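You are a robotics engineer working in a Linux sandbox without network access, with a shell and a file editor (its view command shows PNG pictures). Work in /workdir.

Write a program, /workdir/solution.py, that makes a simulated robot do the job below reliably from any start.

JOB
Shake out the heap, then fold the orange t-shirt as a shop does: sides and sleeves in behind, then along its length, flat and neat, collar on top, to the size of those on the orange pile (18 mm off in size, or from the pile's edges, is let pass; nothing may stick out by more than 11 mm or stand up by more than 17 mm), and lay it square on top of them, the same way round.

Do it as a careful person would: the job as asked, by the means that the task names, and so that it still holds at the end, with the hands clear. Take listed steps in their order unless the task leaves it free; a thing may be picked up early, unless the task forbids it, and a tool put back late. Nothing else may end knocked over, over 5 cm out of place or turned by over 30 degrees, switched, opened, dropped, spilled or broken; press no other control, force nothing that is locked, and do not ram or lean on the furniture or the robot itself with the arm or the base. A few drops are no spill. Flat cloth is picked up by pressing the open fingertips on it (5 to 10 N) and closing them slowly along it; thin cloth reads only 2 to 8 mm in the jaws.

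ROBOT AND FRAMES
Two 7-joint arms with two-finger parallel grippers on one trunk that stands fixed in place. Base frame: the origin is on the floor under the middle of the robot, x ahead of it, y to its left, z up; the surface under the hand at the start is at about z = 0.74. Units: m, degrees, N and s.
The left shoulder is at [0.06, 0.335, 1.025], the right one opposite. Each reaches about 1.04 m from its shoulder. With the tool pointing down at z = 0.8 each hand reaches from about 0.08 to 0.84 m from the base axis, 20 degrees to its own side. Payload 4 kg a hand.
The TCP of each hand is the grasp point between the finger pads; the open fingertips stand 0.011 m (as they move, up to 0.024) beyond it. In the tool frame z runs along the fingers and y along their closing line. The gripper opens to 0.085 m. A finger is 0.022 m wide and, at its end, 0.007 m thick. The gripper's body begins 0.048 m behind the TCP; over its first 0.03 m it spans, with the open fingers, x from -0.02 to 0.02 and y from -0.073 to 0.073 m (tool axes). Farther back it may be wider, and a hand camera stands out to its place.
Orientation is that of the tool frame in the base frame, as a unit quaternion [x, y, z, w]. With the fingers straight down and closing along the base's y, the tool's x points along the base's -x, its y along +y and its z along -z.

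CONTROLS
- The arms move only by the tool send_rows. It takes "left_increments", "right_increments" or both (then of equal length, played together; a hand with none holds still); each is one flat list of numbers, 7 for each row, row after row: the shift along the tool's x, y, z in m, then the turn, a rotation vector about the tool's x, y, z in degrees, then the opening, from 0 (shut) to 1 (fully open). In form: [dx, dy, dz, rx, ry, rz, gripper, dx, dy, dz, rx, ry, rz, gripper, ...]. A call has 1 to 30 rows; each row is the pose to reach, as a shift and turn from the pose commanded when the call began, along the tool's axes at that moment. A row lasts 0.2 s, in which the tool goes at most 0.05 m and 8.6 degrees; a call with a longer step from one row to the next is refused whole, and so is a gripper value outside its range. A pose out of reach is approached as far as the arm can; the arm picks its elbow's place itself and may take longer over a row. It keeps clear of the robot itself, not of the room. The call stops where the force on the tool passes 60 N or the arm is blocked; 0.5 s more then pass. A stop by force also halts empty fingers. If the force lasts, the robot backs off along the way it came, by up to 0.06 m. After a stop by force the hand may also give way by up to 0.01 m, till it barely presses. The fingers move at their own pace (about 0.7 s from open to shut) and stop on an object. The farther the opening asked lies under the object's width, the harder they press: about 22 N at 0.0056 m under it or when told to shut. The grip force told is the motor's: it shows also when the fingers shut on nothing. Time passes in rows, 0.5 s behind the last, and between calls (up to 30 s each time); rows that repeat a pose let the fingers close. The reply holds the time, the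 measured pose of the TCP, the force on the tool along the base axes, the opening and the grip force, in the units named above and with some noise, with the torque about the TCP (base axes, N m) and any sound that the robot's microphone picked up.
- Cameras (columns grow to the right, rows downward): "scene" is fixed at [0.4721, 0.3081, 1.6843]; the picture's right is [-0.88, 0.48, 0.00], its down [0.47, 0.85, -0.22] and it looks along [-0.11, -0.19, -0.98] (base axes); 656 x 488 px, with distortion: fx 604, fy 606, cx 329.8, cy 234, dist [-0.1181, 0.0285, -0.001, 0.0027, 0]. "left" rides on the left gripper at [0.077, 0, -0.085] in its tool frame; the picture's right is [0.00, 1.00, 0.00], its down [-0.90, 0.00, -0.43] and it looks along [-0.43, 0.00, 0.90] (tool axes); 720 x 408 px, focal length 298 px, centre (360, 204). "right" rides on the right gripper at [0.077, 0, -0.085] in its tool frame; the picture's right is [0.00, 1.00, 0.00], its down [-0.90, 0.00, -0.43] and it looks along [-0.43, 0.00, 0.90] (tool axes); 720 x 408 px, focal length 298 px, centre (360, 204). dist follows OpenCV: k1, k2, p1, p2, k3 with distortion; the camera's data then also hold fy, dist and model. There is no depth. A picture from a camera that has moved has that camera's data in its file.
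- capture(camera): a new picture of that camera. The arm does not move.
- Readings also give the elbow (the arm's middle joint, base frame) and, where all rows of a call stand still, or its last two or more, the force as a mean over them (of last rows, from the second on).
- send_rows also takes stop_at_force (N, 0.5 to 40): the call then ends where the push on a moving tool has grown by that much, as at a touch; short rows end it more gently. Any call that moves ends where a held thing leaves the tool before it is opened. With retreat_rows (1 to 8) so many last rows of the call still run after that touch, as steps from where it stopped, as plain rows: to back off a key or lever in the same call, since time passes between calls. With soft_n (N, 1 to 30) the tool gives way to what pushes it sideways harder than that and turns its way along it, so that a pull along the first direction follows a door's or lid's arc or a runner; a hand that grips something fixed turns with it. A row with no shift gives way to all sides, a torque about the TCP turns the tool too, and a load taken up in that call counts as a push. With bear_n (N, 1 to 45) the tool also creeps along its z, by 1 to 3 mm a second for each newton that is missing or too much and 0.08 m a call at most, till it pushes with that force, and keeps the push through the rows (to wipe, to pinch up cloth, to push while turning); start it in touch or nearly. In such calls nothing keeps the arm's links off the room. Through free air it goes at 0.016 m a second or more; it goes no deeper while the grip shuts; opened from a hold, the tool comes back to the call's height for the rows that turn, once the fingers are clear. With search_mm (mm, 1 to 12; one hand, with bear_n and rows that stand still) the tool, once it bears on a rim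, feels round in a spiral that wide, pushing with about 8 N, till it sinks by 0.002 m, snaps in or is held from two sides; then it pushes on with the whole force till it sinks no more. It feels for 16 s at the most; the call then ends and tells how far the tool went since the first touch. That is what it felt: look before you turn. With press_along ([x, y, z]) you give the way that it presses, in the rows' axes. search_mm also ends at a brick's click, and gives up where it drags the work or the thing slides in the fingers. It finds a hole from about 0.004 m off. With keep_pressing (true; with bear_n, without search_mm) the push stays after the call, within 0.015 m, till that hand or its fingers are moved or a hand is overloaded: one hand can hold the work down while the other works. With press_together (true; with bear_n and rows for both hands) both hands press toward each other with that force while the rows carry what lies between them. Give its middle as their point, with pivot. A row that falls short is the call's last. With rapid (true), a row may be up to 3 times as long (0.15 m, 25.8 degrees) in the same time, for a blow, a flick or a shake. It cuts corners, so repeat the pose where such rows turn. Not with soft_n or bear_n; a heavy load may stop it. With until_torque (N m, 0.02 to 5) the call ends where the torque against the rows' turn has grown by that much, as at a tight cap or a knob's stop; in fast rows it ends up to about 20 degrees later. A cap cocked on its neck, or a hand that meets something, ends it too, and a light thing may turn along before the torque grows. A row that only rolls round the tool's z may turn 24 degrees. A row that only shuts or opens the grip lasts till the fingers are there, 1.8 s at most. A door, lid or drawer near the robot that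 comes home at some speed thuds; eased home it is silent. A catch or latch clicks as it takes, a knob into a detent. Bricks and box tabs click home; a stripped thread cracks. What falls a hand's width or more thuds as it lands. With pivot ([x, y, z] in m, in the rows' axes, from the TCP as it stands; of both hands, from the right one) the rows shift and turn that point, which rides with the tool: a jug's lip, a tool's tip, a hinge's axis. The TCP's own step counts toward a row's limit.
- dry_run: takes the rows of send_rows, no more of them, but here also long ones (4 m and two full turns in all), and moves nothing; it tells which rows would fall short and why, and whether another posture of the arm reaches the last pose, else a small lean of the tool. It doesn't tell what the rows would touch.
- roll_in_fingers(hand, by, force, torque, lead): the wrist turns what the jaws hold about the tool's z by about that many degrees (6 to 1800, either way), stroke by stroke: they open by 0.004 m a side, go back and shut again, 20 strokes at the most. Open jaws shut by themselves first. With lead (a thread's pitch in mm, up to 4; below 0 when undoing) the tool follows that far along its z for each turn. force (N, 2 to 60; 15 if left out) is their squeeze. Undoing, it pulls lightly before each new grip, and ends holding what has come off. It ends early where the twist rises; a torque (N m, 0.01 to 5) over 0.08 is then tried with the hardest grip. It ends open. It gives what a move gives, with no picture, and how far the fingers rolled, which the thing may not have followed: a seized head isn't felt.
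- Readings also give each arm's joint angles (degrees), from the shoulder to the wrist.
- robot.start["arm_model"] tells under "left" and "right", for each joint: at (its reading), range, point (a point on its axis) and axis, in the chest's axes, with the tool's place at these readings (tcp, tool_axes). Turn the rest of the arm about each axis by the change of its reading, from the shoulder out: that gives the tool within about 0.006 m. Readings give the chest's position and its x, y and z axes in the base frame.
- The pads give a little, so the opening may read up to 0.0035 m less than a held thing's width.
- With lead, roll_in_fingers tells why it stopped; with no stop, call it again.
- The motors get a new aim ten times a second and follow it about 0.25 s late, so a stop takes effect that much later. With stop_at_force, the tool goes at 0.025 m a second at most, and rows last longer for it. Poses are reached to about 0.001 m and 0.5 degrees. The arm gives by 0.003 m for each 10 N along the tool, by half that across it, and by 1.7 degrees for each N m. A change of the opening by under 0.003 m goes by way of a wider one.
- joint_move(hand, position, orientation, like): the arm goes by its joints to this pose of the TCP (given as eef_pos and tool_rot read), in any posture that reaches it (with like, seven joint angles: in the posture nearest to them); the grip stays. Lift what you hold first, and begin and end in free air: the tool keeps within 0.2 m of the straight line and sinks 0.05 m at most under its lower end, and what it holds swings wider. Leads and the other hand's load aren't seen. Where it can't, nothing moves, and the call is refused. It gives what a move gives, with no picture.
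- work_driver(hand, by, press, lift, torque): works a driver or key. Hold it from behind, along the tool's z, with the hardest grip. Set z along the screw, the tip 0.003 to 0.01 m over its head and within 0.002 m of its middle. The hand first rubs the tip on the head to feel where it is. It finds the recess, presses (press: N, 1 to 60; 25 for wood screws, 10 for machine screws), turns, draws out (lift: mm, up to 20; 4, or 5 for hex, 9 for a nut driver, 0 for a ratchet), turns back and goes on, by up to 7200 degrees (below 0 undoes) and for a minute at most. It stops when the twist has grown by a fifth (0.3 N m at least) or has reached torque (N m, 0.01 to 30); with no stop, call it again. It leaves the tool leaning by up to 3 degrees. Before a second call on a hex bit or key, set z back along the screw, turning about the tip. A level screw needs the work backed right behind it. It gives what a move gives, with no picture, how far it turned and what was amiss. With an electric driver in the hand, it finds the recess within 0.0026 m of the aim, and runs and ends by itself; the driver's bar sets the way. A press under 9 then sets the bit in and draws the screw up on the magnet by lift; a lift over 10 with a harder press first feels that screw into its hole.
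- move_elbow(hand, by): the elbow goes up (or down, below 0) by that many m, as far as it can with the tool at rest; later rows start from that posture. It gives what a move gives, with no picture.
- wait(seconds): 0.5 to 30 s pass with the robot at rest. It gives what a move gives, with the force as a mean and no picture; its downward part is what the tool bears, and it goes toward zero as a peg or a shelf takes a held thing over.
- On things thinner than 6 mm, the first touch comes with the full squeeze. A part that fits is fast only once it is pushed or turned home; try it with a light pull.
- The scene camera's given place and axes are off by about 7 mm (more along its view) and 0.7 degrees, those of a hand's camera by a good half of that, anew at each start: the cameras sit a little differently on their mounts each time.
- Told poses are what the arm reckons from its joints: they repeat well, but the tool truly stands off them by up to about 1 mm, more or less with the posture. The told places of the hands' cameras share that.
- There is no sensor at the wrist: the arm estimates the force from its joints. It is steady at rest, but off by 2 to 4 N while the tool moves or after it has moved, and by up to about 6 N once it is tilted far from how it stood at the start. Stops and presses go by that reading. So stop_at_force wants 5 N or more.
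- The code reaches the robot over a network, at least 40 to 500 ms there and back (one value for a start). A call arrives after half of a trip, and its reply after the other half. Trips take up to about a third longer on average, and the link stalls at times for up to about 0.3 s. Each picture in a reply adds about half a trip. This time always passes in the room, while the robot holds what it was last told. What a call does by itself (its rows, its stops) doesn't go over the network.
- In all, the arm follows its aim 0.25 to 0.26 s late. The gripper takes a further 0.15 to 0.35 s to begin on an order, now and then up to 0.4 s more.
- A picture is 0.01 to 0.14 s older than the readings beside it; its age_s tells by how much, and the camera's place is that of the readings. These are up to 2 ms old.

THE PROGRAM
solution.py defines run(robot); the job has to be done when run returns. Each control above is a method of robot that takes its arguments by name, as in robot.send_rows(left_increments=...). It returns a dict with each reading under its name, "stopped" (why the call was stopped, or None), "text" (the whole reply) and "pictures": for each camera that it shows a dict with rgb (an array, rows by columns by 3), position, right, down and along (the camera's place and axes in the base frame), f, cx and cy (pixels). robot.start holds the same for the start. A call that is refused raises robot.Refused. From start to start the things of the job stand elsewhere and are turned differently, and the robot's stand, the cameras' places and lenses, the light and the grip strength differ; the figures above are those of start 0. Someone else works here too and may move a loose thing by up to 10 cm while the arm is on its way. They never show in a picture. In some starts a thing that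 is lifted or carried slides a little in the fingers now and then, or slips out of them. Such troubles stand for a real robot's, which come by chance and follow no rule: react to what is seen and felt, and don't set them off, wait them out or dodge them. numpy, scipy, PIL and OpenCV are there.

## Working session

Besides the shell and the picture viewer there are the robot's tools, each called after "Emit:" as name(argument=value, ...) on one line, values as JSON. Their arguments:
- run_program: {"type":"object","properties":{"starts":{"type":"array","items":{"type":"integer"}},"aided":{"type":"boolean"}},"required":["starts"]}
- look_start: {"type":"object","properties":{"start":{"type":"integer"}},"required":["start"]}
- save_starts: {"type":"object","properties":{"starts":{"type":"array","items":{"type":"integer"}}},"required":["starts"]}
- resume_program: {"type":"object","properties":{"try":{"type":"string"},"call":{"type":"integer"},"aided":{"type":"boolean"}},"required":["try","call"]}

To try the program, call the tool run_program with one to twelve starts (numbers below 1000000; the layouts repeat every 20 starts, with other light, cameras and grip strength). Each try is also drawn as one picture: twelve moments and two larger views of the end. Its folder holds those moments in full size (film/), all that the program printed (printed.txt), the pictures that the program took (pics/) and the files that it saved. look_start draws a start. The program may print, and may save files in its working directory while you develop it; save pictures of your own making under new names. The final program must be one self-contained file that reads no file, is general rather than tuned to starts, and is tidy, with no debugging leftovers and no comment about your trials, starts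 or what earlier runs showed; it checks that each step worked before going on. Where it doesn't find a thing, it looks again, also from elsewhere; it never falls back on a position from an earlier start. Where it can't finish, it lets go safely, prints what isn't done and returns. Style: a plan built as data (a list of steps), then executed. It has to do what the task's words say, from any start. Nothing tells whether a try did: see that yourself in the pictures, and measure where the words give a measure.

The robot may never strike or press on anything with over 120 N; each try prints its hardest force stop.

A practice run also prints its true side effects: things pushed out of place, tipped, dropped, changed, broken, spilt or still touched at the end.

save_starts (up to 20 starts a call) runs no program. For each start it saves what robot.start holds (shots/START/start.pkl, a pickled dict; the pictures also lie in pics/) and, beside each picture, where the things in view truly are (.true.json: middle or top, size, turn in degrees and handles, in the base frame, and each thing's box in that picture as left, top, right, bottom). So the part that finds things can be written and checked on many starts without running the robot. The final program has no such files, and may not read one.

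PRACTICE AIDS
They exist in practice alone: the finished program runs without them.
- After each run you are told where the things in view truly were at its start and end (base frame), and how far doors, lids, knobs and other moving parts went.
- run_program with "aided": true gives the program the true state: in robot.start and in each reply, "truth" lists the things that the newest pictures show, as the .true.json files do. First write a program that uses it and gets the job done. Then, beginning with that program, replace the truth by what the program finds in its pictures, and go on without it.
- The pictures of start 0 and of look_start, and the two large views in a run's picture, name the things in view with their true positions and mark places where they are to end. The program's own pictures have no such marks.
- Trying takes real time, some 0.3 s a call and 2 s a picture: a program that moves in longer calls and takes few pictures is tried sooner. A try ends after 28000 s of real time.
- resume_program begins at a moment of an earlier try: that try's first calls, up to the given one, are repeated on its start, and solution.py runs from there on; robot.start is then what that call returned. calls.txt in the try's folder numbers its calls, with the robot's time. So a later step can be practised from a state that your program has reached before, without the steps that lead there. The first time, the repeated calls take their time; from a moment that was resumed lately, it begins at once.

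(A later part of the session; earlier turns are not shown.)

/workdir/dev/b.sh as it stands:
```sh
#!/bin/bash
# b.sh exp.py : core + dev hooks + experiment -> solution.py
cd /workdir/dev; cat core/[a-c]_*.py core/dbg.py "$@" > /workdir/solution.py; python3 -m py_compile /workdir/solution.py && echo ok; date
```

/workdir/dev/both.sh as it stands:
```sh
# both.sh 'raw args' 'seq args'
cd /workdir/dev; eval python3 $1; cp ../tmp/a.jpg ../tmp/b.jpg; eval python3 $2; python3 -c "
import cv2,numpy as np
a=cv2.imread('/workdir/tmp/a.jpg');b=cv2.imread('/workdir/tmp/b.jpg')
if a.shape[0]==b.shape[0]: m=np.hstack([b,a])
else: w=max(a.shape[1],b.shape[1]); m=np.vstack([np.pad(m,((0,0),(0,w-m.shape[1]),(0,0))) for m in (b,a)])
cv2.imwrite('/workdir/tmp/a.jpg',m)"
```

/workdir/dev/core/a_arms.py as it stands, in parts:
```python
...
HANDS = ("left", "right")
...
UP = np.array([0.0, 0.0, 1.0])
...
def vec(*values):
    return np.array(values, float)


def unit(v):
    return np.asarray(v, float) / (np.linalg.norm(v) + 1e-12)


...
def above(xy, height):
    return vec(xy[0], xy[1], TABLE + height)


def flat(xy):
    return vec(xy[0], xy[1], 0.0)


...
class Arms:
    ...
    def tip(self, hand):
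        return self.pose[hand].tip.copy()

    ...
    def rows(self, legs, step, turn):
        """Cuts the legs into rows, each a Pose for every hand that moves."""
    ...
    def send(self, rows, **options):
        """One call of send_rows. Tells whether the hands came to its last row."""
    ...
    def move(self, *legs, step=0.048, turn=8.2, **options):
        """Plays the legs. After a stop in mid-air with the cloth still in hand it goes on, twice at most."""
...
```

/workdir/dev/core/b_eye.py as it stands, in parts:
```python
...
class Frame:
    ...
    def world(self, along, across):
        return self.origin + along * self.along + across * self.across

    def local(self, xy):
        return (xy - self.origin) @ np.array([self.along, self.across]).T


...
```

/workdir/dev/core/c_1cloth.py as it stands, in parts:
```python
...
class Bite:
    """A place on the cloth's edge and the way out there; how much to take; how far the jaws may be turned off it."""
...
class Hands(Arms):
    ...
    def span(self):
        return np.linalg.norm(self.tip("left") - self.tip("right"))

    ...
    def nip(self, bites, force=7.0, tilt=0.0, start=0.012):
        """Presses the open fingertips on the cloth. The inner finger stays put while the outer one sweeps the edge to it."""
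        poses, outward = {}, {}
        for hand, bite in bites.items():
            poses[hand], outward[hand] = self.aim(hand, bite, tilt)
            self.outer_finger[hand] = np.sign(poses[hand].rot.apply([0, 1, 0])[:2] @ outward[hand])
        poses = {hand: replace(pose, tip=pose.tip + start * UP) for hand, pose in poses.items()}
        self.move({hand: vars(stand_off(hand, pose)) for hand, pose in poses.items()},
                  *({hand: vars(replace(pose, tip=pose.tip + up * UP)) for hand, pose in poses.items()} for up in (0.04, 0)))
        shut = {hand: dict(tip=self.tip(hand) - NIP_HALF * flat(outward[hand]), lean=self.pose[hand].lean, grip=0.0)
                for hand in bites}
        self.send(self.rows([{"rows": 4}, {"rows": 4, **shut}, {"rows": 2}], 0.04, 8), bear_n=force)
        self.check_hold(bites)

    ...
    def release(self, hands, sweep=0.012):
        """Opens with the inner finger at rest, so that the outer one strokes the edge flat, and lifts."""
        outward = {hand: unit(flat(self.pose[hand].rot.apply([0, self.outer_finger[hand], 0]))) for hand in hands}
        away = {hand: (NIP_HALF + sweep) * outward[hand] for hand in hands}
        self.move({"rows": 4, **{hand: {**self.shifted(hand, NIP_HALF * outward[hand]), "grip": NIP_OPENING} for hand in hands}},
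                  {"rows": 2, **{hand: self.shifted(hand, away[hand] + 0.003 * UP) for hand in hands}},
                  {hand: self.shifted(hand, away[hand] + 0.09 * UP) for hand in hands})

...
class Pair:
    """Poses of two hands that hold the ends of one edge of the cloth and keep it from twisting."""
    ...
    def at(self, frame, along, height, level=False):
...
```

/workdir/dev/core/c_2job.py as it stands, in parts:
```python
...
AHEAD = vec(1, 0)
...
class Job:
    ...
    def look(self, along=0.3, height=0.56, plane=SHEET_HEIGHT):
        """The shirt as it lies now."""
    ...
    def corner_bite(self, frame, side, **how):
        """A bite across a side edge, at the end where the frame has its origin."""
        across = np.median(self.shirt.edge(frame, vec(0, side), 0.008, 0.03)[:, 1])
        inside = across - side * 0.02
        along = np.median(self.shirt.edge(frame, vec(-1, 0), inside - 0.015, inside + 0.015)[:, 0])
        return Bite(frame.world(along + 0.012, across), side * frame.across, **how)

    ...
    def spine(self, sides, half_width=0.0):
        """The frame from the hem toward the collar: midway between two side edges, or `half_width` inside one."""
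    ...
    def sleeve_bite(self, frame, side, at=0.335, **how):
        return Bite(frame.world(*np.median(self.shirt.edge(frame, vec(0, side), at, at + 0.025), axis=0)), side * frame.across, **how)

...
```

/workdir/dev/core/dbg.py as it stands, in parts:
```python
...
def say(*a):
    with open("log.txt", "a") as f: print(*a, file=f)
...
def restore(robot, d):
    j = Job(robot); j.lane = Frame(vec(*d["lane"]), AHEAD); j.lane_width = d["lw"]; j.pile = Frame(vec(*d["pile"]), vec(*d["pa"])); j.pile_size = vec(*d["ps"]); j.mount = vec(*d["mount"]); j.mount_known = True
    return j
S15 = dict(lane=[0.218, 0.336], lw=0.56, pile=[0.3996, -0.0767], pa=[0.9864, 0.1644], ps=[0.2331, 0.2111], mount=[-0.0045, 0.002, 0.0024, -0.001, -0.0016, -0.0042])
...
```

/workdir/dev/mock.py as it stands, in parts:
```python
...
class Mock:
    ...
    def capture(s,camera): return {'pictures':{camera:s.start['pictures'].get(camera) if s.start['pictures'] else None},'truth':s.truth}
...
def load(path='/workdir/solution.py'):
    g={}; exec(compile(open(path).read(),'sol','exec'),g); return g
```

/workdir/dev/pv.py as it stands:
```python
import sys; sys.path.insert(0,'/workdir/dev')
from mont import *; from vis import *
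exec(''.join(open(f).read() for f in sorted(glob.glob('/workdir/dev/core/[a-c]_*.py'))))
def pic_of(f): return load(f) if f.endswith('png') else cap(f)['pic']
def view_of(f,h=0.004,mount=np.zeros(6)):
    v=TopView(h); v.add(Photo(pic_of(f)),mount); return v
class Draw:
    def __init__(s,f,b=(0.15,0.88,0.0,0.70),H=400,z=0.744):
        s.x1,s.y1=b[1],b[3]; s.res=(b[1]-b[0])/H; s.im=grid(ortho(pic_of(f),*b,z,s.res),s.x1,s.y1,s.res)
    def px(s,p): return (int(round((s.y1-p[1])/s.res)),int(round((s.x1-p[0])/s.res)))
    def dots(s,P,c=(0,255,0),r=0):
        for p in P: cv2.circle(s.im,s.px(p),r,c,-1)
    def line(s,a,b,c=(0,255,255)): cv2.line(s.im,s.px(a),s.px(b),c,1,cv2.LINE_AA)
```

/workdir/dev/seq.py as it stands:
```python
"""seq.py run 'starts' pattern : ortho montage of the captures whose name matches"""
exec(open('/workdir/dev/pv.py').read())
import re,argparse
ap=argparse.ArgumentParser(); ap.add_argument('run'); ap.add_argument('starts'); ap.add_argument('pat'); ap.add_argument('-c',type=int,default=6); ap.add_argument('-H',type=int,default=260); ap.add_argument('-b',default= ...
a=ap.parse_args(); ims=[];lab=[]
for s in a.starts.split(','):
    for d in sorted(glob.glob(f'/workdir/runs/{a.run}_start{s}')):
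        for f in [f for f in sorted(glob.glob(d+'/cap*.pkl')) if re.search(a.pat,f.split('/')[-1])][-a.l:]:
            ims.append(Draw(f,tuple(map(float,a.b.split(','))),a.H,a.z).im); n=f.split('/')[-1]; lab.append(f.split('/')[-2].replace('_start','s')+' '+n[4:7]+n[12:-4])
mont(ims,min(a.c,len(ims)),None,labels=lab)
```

View /workdir/tmp/a.jpg

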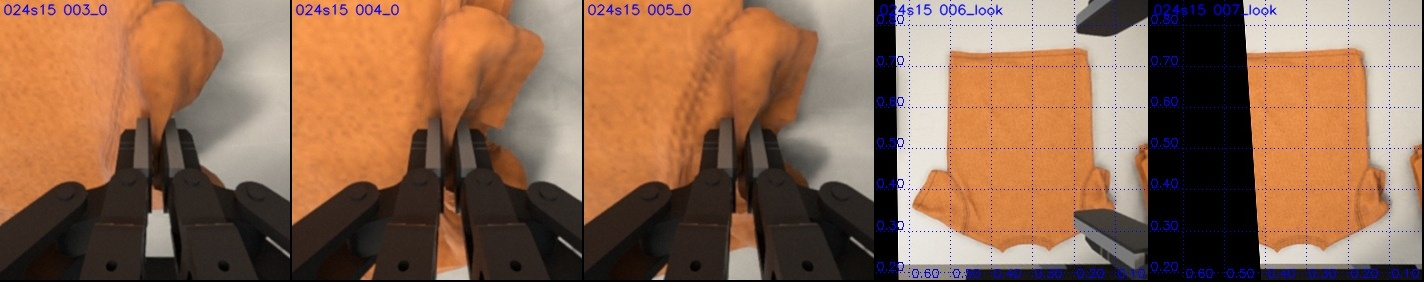

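```bash
cd /workdir/dev; cat > x6.py <<'E'
def peek(j): j.robot.capture(camera="scene")
def main(robot):
    j = restore(robot, S15); H = j.hands; j.look(); f = j.spine((1, -1))
    sides = dict(left=-1, right=1); o = {h: s * flat(f.across) for h, s in sides.items()}
    H.nip({h: Bite(f.world(0.35, s * 0.155), s * f.across, 0.038) for h, s in sides.items()}, force=9, tilt=0); p = {h: H.tip(h) for h in HANDS}
    leg = lambda d, z: {h: dict(tip=p[h] - d * o[h] + z * UP) for h in HANDS}
    H.move(leg(0.0, 0.07), {"rows": 2}); peek(j)
    H.move(leg(0.03, 0.035), leg(0.06, 0.008), step=0.02); peek(j)
    H.move(leg(-0.018, 0.004), step=0.02); peek(j)
    H.release(HANDS); j.look()
E
sh b.sh x6.py
```

```text
ok
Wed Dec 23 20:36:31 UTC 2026
```

Emit:
resume_program(try="018_start15", call=61, aided=true)

```text
start 15: the program ran to its end; ended at 162 s after 17 calls; force stops 0; side effects: none; picture: runs/025_start15/film.png
truly, at the start (base frame, m): orange t-shirt middle [0.436, 0.308, 0.776], its own corners (two of the hem, then the upper outer ends) [[0.509, 0.304, 0.743], [0.424, 0.287, 0.76], [0.42, 0.409, 0.741], [0.49, 0.231, 0.741]], the middle of its top edge [0.343, 0.356, 0.742], 17% lying open; folded orange t-shirt middle [0.394, -0.072, 0.771], turned -79.0 degrees; folded orange t-shirt middle [0.405, -0.059, 0.75], turned -82.0 degrees; pink wiping cloth middle [0.575, 0.759, 0.766], its own corners [[0.61, 0.67, 0.754], [0.599, 0.741, 0.745], [0.541, 0.881, 0.786], [0.613, 0.7, 0.777]], 24% lying open
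truly, at the end (base frame, m): orange t-shirt middle [0.463, 0.322, 0.744], its own corners (two of the hem, then the upper outer ends) [[0.705, 0.502, 0.742], [0.708, 0.167, 0.75], [0.363, 0.133, 0.741], [0.339, 0.573, 0.746]], the middle of its top edge [0.254, 0.301, 0.742], 91% lying open; shirt tub middle [0.612, -0.364, 0.775], turned 1.0 degrees; folded orange t-shirt middle [0.394, -0.072, 0.771], turned -79.0 degrees; folded orange t-shirt middle [0.405, -0.059, 0.75], turned -82.0 degrees
```

```bash
cd /workdir/dev; grep -E "STOP|Err|cap|nip" /workdir/runs/025_start15/log.txt | cut -c1-150; python3 seq.py 025 15 cap -l 5 -c 5 -H 300
```

```text
#2 cap 1 left look open 0.94 top 0.763
#4 cap 2 left look open 0.94 top 0.763
#5 r17 t146 nip L[0.377, 0.466, 0.774] w38.0 F1 R[0.378, 0.193, 0.775] w38.8 F0 
#6 r56 t150 nip L[0.379, 0.448, 0.766] w4.2 F11 R[0.379, 0.213, 0.767] w3.4 F9 
#8 cap 3 scene peek open 0.78 top 0.826
#10 cap 4 scene peek open 0.68 top 0.79
#12 cap 5 scene peek open 0.86 top 0.77
#15 cap 6 left look open 0.91 top 0.764
#17 cap 7 left look open 0.91 top 0.764
```

View /workdir/tmp/a.jpg

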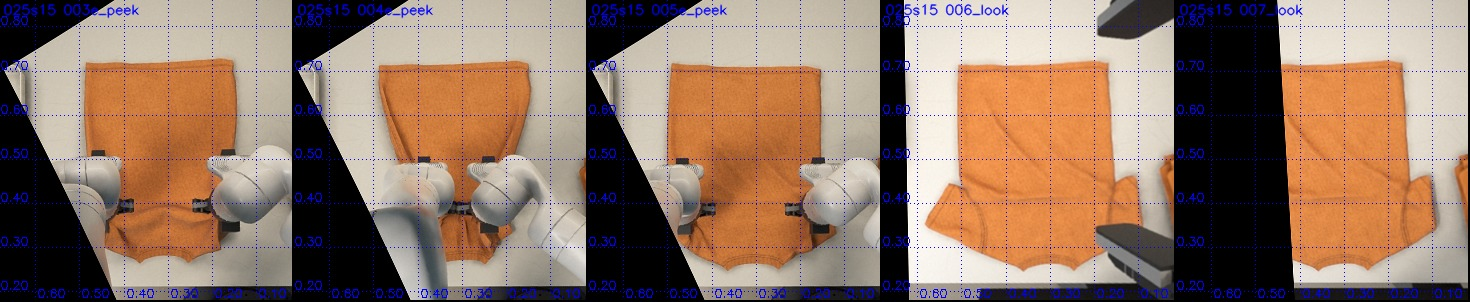

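```bash
cd /workdir/dev; cat > x6.py <<'E'
def peek(j): j.robot.capture(camera="scene")
def main(robot):
    j = restore(robot, S15); H = j.hands; j.look(); f = j.spine((1, -1)); o = flat(f.across)
    b = j.sleeve_bite(f, 1, 0.35); p = above(b.edge, 0.012) - 0.022 * o
    H.move({"left": dict(tip=p + 0.05 * UP, yaw=-90.0, grip=0.4)}, {"left": dict(tip=p)})
    H.send(H.rows([{"rows": 4}, {"left": dict(tip=p - 0.075 * o)}], 0.012, 8), bear_n=4); robot.capture(camera="left")
    H.move({"left": dict(tip=H.tip("left") + 0.08 * UP)})
    j.look(); robot.capture(camera="scene")
    b = j.sleeve_bite(f, 1, 0.35, depth=0.02)
    H.nip({"left": b}, force=8, tilt=5); a = f.local(H.tip("left")[:2])[0]
    H.move({"left": dict(tip=above(f.world(a, 0.228), 0.008))}, step=0.02)
    H.release(["left"]); j.look()
E
sh b.sh x6.py
```

```text
ok
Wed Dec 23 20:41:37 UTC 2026
```

Emit:
resume_program(try="018_start15", call=61, aided=true)

```text
start 15: the program ran to its end; ended at 171 s after 21 calls; force stops 0; side effects: none; picture: runs/026_start15/film.png
truly, at the start (base frame, m): orange t-shirt middle [0.436, 0.308, 0.776], its own corners (two of the hem, then the upper outer ends) [[0.509, 0.304, 0.743], [0.424, 0.287, 0.76], [0.42, 0.409, 0.741], [0.49, 0.231, 0.741]], the middle of its top edge [0.343, 0.356, 0.742], 17% lying open; folded orange t-shirt middle [0.394, -0.072, 0.771], turned -79.0 degrees; folded orange t-shirt middle [0.405, -0.059, 0.75], turned -82.0 degrees; pink wiping cloth middle [0.575, 0.759, 0.766], its own corners [[0.61, 0.67, 0.754], [0.599, 0.741, 0.745], [0.541, 0.881, 0.786], [0.613, 0.7, 0.777]], 24% lying open
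truly, at the end (base frame, m): orange t-shirt middle [0.465, 0.295, 0.744], its own corners (two of the hem, then the upper outer ends) [[0.705, 0.477, 0.742], [0.724, 0.163, 0.742], [0.345, 0.116, 0.741], [0.327, 0.544, 0.748]], the middle of its top edge [0.252, 0.271, 0.742], 95% lying open; shirt tub middle [0.612, -0.364, 0.775], turned 1.0 degrees; folded orange t-shirt middle [0.394, -0.072, 0.771], turned -79.0 degrees; folded orange t-shirt middle [0.405, -0.059, 0.75], turned -82.0 degrees
```

```bash
cd /workdir/dev; grep -E "STOP|Err|cap|nip" /workdir/runs/026_start15/log.txt | cut -c1-150; python3 seq.py 026 15 cap -l 6 -c 6 -H 260
```

```text
#2 cap 1 left look open 0.94 top 0.763
#4 cap 2 left look open 0.94 top 0.763
#7 cap 3 left  open 0.85 top 0.773
#10 cap 4 left look open 0.86 top 0.772
#12 cap 5 left look open 0.86 top 0.772
#13 cap 6 scene  open 0.86 top 0.772
#14 r80 t159 nip L[0.37, 0.188, 0.773] w38.0 F1 
#15 r107 t162 nip L[0.371, 0.205, 0.767] w4.2 F8 
#19 cap 7 left look open 0.95 top 0.759
#21 cap 8 left look open 0.95 top 0.759
```

View /workdir/tmp/a.jpg

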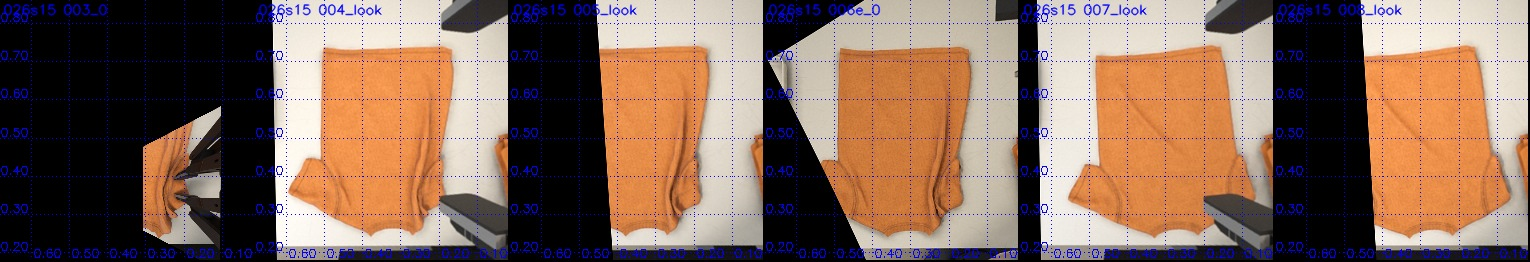

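```bash
cd /workdir/dev; sh both.sh "seq.py 009 0,1,5,13,18 'left_[ab]' -c 8 -H 200 -b 0.2,0.85,0.02,0.68" "seq.py 017 0,1,10,13,14,15,18,19 'look' -l 2 -c 8 -H 200 -b 0.2,0.85,0.02,0.68"
```

```text
(no output)
```

View /workdir/tmp/a.jpg

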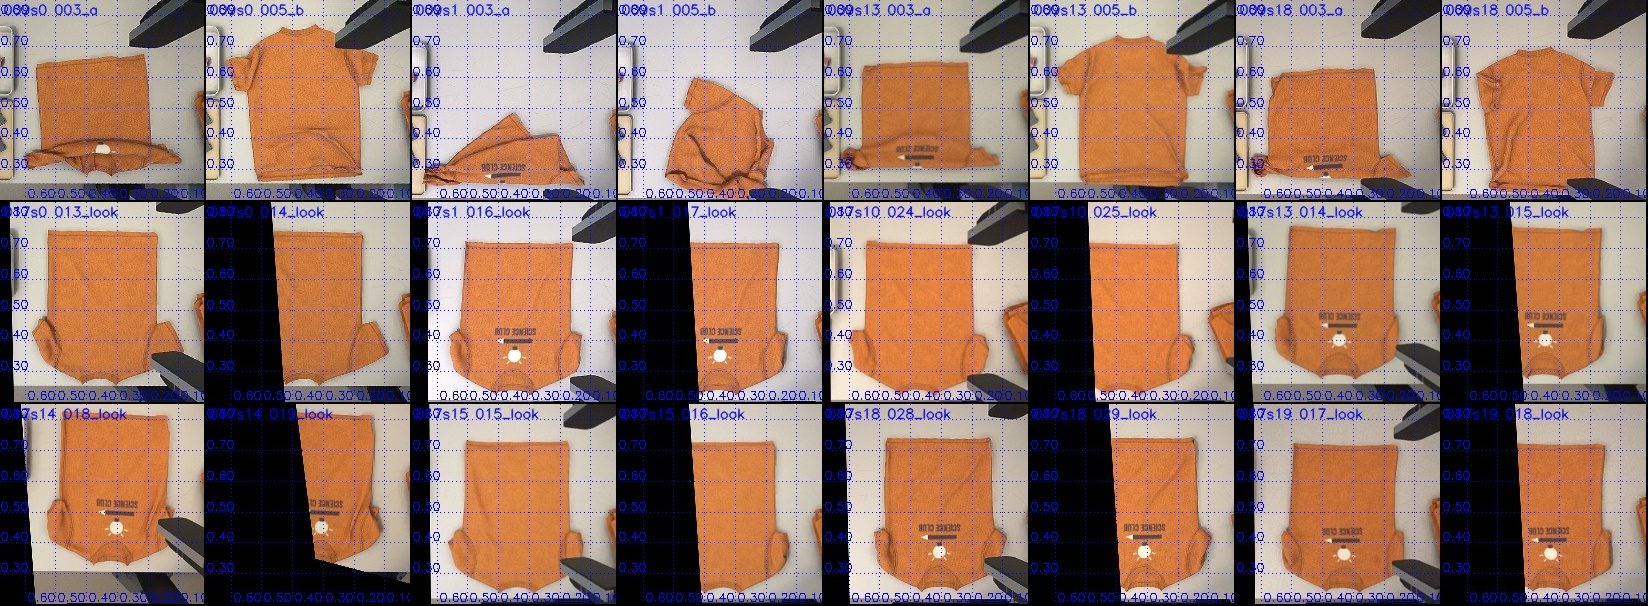

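```bash
cd /workdir/dev; cat > tr.py <<'E'
import sys,glob,pickle,re
for d in sorted(glob.glob(f'/workdir/runs/{sys.argv[1]}')):
  for f in sorted(glob.glob(d+'/cap*')):
    if len(sys.argv)>2 and not re.search(sys.argv[2],f): continue
    t=next((t for t in pickle.load(open(f,'rb'))['truth'] or [] if t['name']=='orange t-shirt'),None)
    if t: print(d[14:],f.split('/')[-1][4:-4],'hem',*t['own_corners'][:2],'slv',*t['own_corners'][2:],'neck',t['neck'],t['top_z'])
E
python3 tr.py 023_start15 | sed 's/, /,/g'; python3 tr.py 009_start0 'scene|left_[ab]' | sed 's/, /,/g';  python3 tr.py 009_start13 'scene|left_[ab]' | sed 's/, /,/g'; python3 tr.py 012_start0 'hang|_b' | sed 's/, /,/g'; python3 tr.py '017_start*' 'look' | sed 's/, /,/g' | awk '{a[$1]=$0} END{for(k in a) print a[k]}'
```

```text
023_start15 001_left_look hem [0.577,0.522,0.742] [0.614,0.21,0.742] slv [0.292,0.079,0.749] [0.3,0.587,0.741] neck [0.379,0.34,0.746] 0.769
023_start15 002_left_look hem [0.577,0.522,0.742] [0.614,0.21,0.742] slv [0.292,0.079,0.749] [0.3,0.587,0.741] neck [0.379,0.34,0.746] 0.769
023_start15 003_scene_peek hem [0.605,0.472,1.276] [0.597,0.203,1.269] slv [0.583,0.183,0.896] [0.598,0.53,0.902] neck [0.585,0.326,0.821] 1.288
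023_start15 004_scene_peek hem [0.684,0.472,1.246] [0.677,0.203,1.239] slv [0.623,0.169,0.864] [0.651,0.524,0.867] neck [0.627,0.326,0.787] 1.258
023_start15 005_scene_peek hem [0.575,0.472,1.093] [0.565,0.201,1.089] slv [0.542,0.167,0.742] [0.548,0.534,0.741] neck [0.676,0.327,0.742] 1.109
023_start15 006_scene_peek hem [0.414,0.471,0.934] [0.403,0.198,0.931] slv [0.542,0.169,0.741] [0.547,0.539,0.741] neck [0.676,0.326,0.744] 0.95
023_start15 007_scene_peek hem [0.575,0.472,1.093] [0.565,0.201,1.09] slv [0.541,0.169,0.741] [0.544,0.539,0.741] neck [0.675,0.326,0.743] 1.109
009_start0 002_scene_ hem [0.581,0.219,0.825] [0.59,0.549,0.848] slv [0.603,0.59,1.159] [0.597,0.115,1.179] neck [0.535,0.354,1.063] 1.19
009_start0 003_left_a hem [0.674,0.22,0.744] [0.642,0.562,0.742] slv [0.35,0.59,0.746] [0.338,0.117,0.762] neck [0.303,0.374,0.742] 0.786
009_start0 004_scene_ hem [0.605,0.196,1.298] [0.597,0.516,1.315] slv [0.652,0.551,0.933] [0.646,0.172,0.904] neck [0.615,0.389,0.829] 1.322
009_start0 005_left_b hem [0.296,0.187,0.751] [0.279,0.514,0.753] slv [0.653,0.601,0.747] [0.668,0.145,0.741] neck [0.755,0.382,0.742] 0.77
009_start0 006_scene_ hem [0.515,0.247,0.845] [0.537,0.482,0.848] slv [0.637,0.529,1.164] [0.661,0.208,1.166] neck [0.635,0.355,1.28] 1.294
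009_start13 002_scene_ hem [0.625,0.232,0.852] [0.616,0.551,0.861] slv [0.592,0.591,1.16] [0.596,0.126,1.172] neck [0.579,0.386,1.062] 1.186
009_start13 003_left_a hem [0.649,0.222,0.745] [0.635,0.55,0.747] slv [0.321,0.599,0.77] [0.324,0.142,0.757] neck [0.417,0.394,0.743] 0.78
009_start13 004_scene_ hem [0.602,0.192,1.299] [0.594,0.514,1.317] slv [0.639,0.541,0.938] [0.648,0.163,0.951] neck [0.617,0.367,0.851] 1.329
009_start13 005_left_b hem [0.284,0.198,0.758] [0.273,0.511,0.752] slv [0.635,0.602,0.747] [0.621,0.132,0.748] neck [0.729,0.359,0.742] 0.772
009_start13 006_scene_ hem [0.538,0.256,0.841] [0.595,0.514,0.864] slv [0.54,0.5,1.179] [0.631,0.16,1.153] neck [0.629,0.352,1.275] 1.296
012_start0 003_left_hang hem [0.53,0.511,1.303] [0.564,0.21,1.293] slv [0.514,0.194,0.92] [0.58,0.513,0.933] neck [0.551,0.368,0.846] 1.304
012_start0 004_right_hang hem [0.53,0.511,1.303] [0.564,0.21,1.293] slv [0.496,0.18,0.922] [0.575,0.504,0.933] neck [0.548,0.367,0.846] 1.304
012_start0 009_left_b hem [0.749,0.527,0.763] [0.771,0.199,0.746] slv [0.387,0.196,0.754] [0.475,0.529,0.742] neck [0.325,0.385,0.742] 0.765
017_start0 014_left_look hem [0.759,0.525,0.751] [0.745,0.175,0.742] slv [0.364,0.1,0.745] [0.431,0.537,0.751] neck [0.284,0.361,0.742] 0.774
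017_start1 017_left_look hem [0.716,0.162,0.742] [0.722,0.508,0.75] slv [0.387,0.511,0.741] [0.379,0.169,0.741] neck [0.244,0.354,0.742] 0.775
017_start10 025_left_look hem [0.725,0.542,0.743] [0.711,0.211,0.751] slv [0.362,0.192,0.741] [0.377,0.549,0.741] neck [0.244,0.379,0.742] 0.769
017_start13 015_left_look hem [0.766,0.17,0.742] [0.773,0.512,0.752] slv [0.434,0.539,0.745] [0.445,0.178,0.741] neck [0.291,0.358,0.742] 0.779
017_start14 019_left_look hem [0.804,0.144,0.742] [0.825,0.464,0.748] slv [0.48,0.495,0.741] [0.469,0.13,0.749] neck [0.346,0.318,0.742] 0.772
017_start15 016_left_look hem [0.721,0.496,0.742] [0.712,0.181,0.742] slv [0.374,0.164,0.741] [0.376,0.512,0.741] neck [0.247,0.337,0.742] 0.778
017_start18 029_left_look hem [0.725,0.145,0.752] [0.723,0.469,0.744] slv [0.383,0.467,0.741] [0.398,0.139,0.743] neck [0.25,0.302,0.742] 0.781
017_start19 018_left_look hem [0.718,0.155,0.742] [0.723,0.496,0.75] slv [0.395,0.521,0.741] [0.345,0.191,0.741] neck [0.247,0.336,0.742] 0.769
```

```bash
cd /workdir/dev; cat >> core/dbg.py <<'E'
def peek(j, tag=""):
    j.robot.capture(camera="scene"); t = next((t for t in j.robot.truth or [] if t["name"] == "orange t-shirt"), None)
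    if t:
        c = np.array(t["own_corners"]); n = np.array(t["neck"]); m = c[:2].mean(0); across = unit(c[0] - c[1]) * np.sign(c[0, 1] - c[1, 1]); down = unit(n - m); nor = unit(np.cross(down, across))
        s = c[2:][np.argsort(-c[2:, 1])]
        say("PEEK", tag, "neck", n.tolist(), "tips(out of plane +x/up, across)", [(int(1000 * (p - m) @ nor), int(1000 * (p - n) @ across)) for p in s], "z", s[:, 2].tolist())
E
cat > x6.py <<'E'
def main(robot):
    j = restore(robot, S15); hands, lane = j.hands, j.lane
    hem = j.look().hem(AHEAD)
    hands.nip({hand: j.corner_bite(hem[0], side, play=10) for hand, side in zip(HANDS, (-1, 1))}, force=10, tilt=8)
    pair = Pair(hands, hands.span() + 0.005); at = lambda a, h, **k: pair.at(lane, a, h, **k); rest = {"rows": 8}
    hands.move({hand: dict(tip=hands.tip(hand) + vec(-0.08, 0, 0.1)) for hand in HANDS}, at(0.2, 0.33), at(0.14, 0.53), rest); peek(j, "peeled")
    hands.move(at(0.1, 0.53), at(0.11, 0.47), at(0.19, 0.41), at(0.27, 0.37)); peek(j, "comb0")
    hands.move(at(0.37, 0.36)); peek(j, "comb1")
    hands.move(at(0.42, 0.42), at(0.38, 0.53), rest); peek(j, "combed")
    hands.move(at(0.0, 0.52), rest, step=0.03); peek(j, "back")
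    hands.move(at(0.03, 0.47), at(0.13, 0.38)); peek(j, "touch")
    hands.move(at(0.25, 0.26)); peek(j, "down")
    end = 0.5
    hands.move(at(end - 0.1, 0.05, level=True), at(end, 0.006, level=True))
    hands.release(HANDS); j.look()
E
sh b.sh x6.py
```

```text
ok
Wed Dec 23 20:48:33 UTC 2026
```

Emit:
resume_program(try="018_start15", call=61, aided=true)

```text
start 15: the program ran to its end; ended at 150 s after 6 calls; force stops 0; side effects: club tee is still touched; picture: runs/027_start15/film.png
truly, at the start (base frame, m): orange t-shirt middle [0.436, 0.308, 0.776], its own corners (two of the hem, then the upper outer ends) [[0.509, 0.304, 0.743], [0.424, 0.287, 0.76], [0.42, 0.409, 0.741], [0.49, 0.231, 0.741]], the middle of its top edge [0.343, 0.356, 0.742], 17% lying open; folded orange t-shirt middle [0.394, -0.072, 0.771], turned -79.0 degrees; folded orange t-shirt middle [0.405, -0.059, 0.75], turned -82.0 degrees; pink wiping cloth middle [0.575, 0.759, 0.766], its own corners [[0.61, 0.67, 0.754], [0.599, 0.741, 0.745], [0.541, 0.881, 0.786], [0.613, 0.7, 0.777]], 24% lying open
truly, at the end (base frame, m): orange t-shirt middle [0.475, 0.328, 0.744], its own corners (two of the hem, then the upper outer ends) [[0.73, 0.472, 0.742], [0.726, 0.174, 0.742], [0.344, 0.166, 0.741], [0.347, 0.581, 0.748]], the middle of its top edge [0.256, 0.318, 0.742], 93% lying open; washing tray middle [0.595, 0.813, 0.757], turned -90.0 degrees; folded orange t-shirt middle [0.405, -0.059, 0.75], turned -82.0 degrees; folded orange t-shirt middle [0.394, -0.072, 0.771], turned -79.0 degrees
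EXC Trouble('the right hand has no cloth in it')
```

```bash
cd /workdir/dev; grep -E "STOP|Err|PEEK|nip" /workdir/runs/027_start15/log.txt | cut -c1-150; python3 seq.py 027 15 cap -l 9 -c 5 -H 280 -b 0.1,0.85,0.02,0.68
```

```text
#5 r15 t147 nip L[0.718, 0.493, 0.775] w38.0 F1 R[0.722, 0.175, 0.778] w38.8 F1 
#6 r39 t150 nip L[0.72, 0.474, 0.766] w3.0 F9 R[0.735, 0.195, 0.765] w0.0 F8 
    hands.nip({hand: j.corner_bite(hem[0], side, play=10) for hand, side in zip(HANDS, (-1, 1))}, force=10, tilt=8)
  File "solution.py", line 461, in nip
```

View /workdir/tmp/a.jpg

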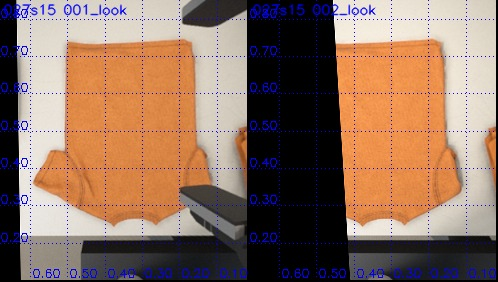

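```bash
cd /workdir/dev; sed -i 's/poses = {hand: replace(pose, tip=pose.tip + start \* UP) for hand, pose in poses.items()}/poses = {hand: replace(pose, tip=pose.tip - start * pose.lean.apply(-UP)) for hand, pose in poses.items()}/' core/c_1cloth.py; sed -i 's/return Bite(frame.world(along + 0.012, across)/return Bite(frame.world(along + 0.014, across)/' core/c_2job.py; sh b.sh x6.py
```

```text
ok
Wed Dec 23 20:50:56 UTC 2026
```

Emit:
resume_program(try="018_start15", call=61, aided=true)

```text
start 15: the program ran to its end; ended at 184 s after 26 calls; force stops 0; side effects: none; picture: runs/028_start15/film.png
truly, at the start (base frame, m): orange t-shirt middle [0.436, 0.308, 0.776], its own corners (two of the hem, then the upper outer ends) [[0.509, 0.304, 0.743], [0.424, 0.287, 0.76], [0.42, 0.409, 0.741], [0.49, 0.231, 0.741]], the middle of its top edge [0.343, 0.356, 0.742], 17% lying open; folded orange t-shirt middle [0.394, -0.072, 0.771], turned -79.0 degrees; folded orange t-shirt middle [0.405, -0.059, 0.75], turned -82.0 degrees; pink wiping cloth middle [0.575, 0.759, 0.766], its own corners [[0.61, 0.67, 0.754], [0.599, 0.741, 0.745], [0.541, 0.881, 0.786], [0.613, 0.7, 0.777]], 24% lying open
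truly, at the end (base frame, m): orange t-shirt middle [0.472, 0.334, 0.745], its own corners (two of the hem, then the upper outer ends) [[0.731, 0.49, 0.742], [0.719, 0.172, 0.747], [0.362, 0.162, 0.741], [0.367, 0.508, 0.741]], the middle of its top edge [0.25, 0.334, 0.742], 94% lying open; shirt tub middle [0.612, -0.364, 0.775], turned 1.0 degrees; folded orange t-shirt middle [0.394, -0.072, 0.771], turned -79.0 degrees; folded orange t-shirt middle [0.405, -0.059, 0.75], turned -82.0 degrees
```

```bash
cd /workdir/dev; grep -E "STOP|Err|PEEK|nip" /workdir/runs/028_start15/log.txt | cut -c1-150; python3 seq.py 028 15 cap -l 9 -c 5 -H 280 -b 0.1,0.85,0.02,0.68
```

```text
#5 r12 t147 nip L[0.715, 0.497, 0.776] w38.0 F2 R[0.713, 0.176, 0.777] w38.8 F2 
#6 r32 t149 nip L[0.716, 0.477, 0.766] w3.4 F10 R[0.723, 0.196, 0.766] w4.6 F9 
PEEK peeled neck [0.331, 0.323, 0.818] tips(out of plane +x/up, across) [(-5, 194), (13, -154)] z [0.893, 0.892]
PEEK comb0 neck [0.329, 0.327, 0.743] tips(out of plane +x/up, across) [(98, 188), (104, -152)] z [0.741, 0.741]
PEEK comb1 neck [0.417, 0.336, 0.743] tips(out of plane +x/up, across) [(82, 166), (79, -151)] z [0.741, 0.741]
PEEK combed neck [0.556, 0.333, 0.808] tips(out of plane +x/up, across) [(-4, 176), (20, -159)] z [0.886, 0.88]
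PEEK back neck [0.18, 0.317, 0.809] tips(out of plane +x/up, across) [(1, 181), (18, -151)] z [0.881, 0.885]
PEEK touch neck [0.193, 0.322, 0.732] tips(out of plane +x/up, across) [(93, 193), (120, -165)] z [0.745, 0.747]
PEEK down neck [0.193, 0.322, 0.733] tips(out of plane +x/up, across) [(66, 189), (86, -157)] z [0.741, 0.741]
```

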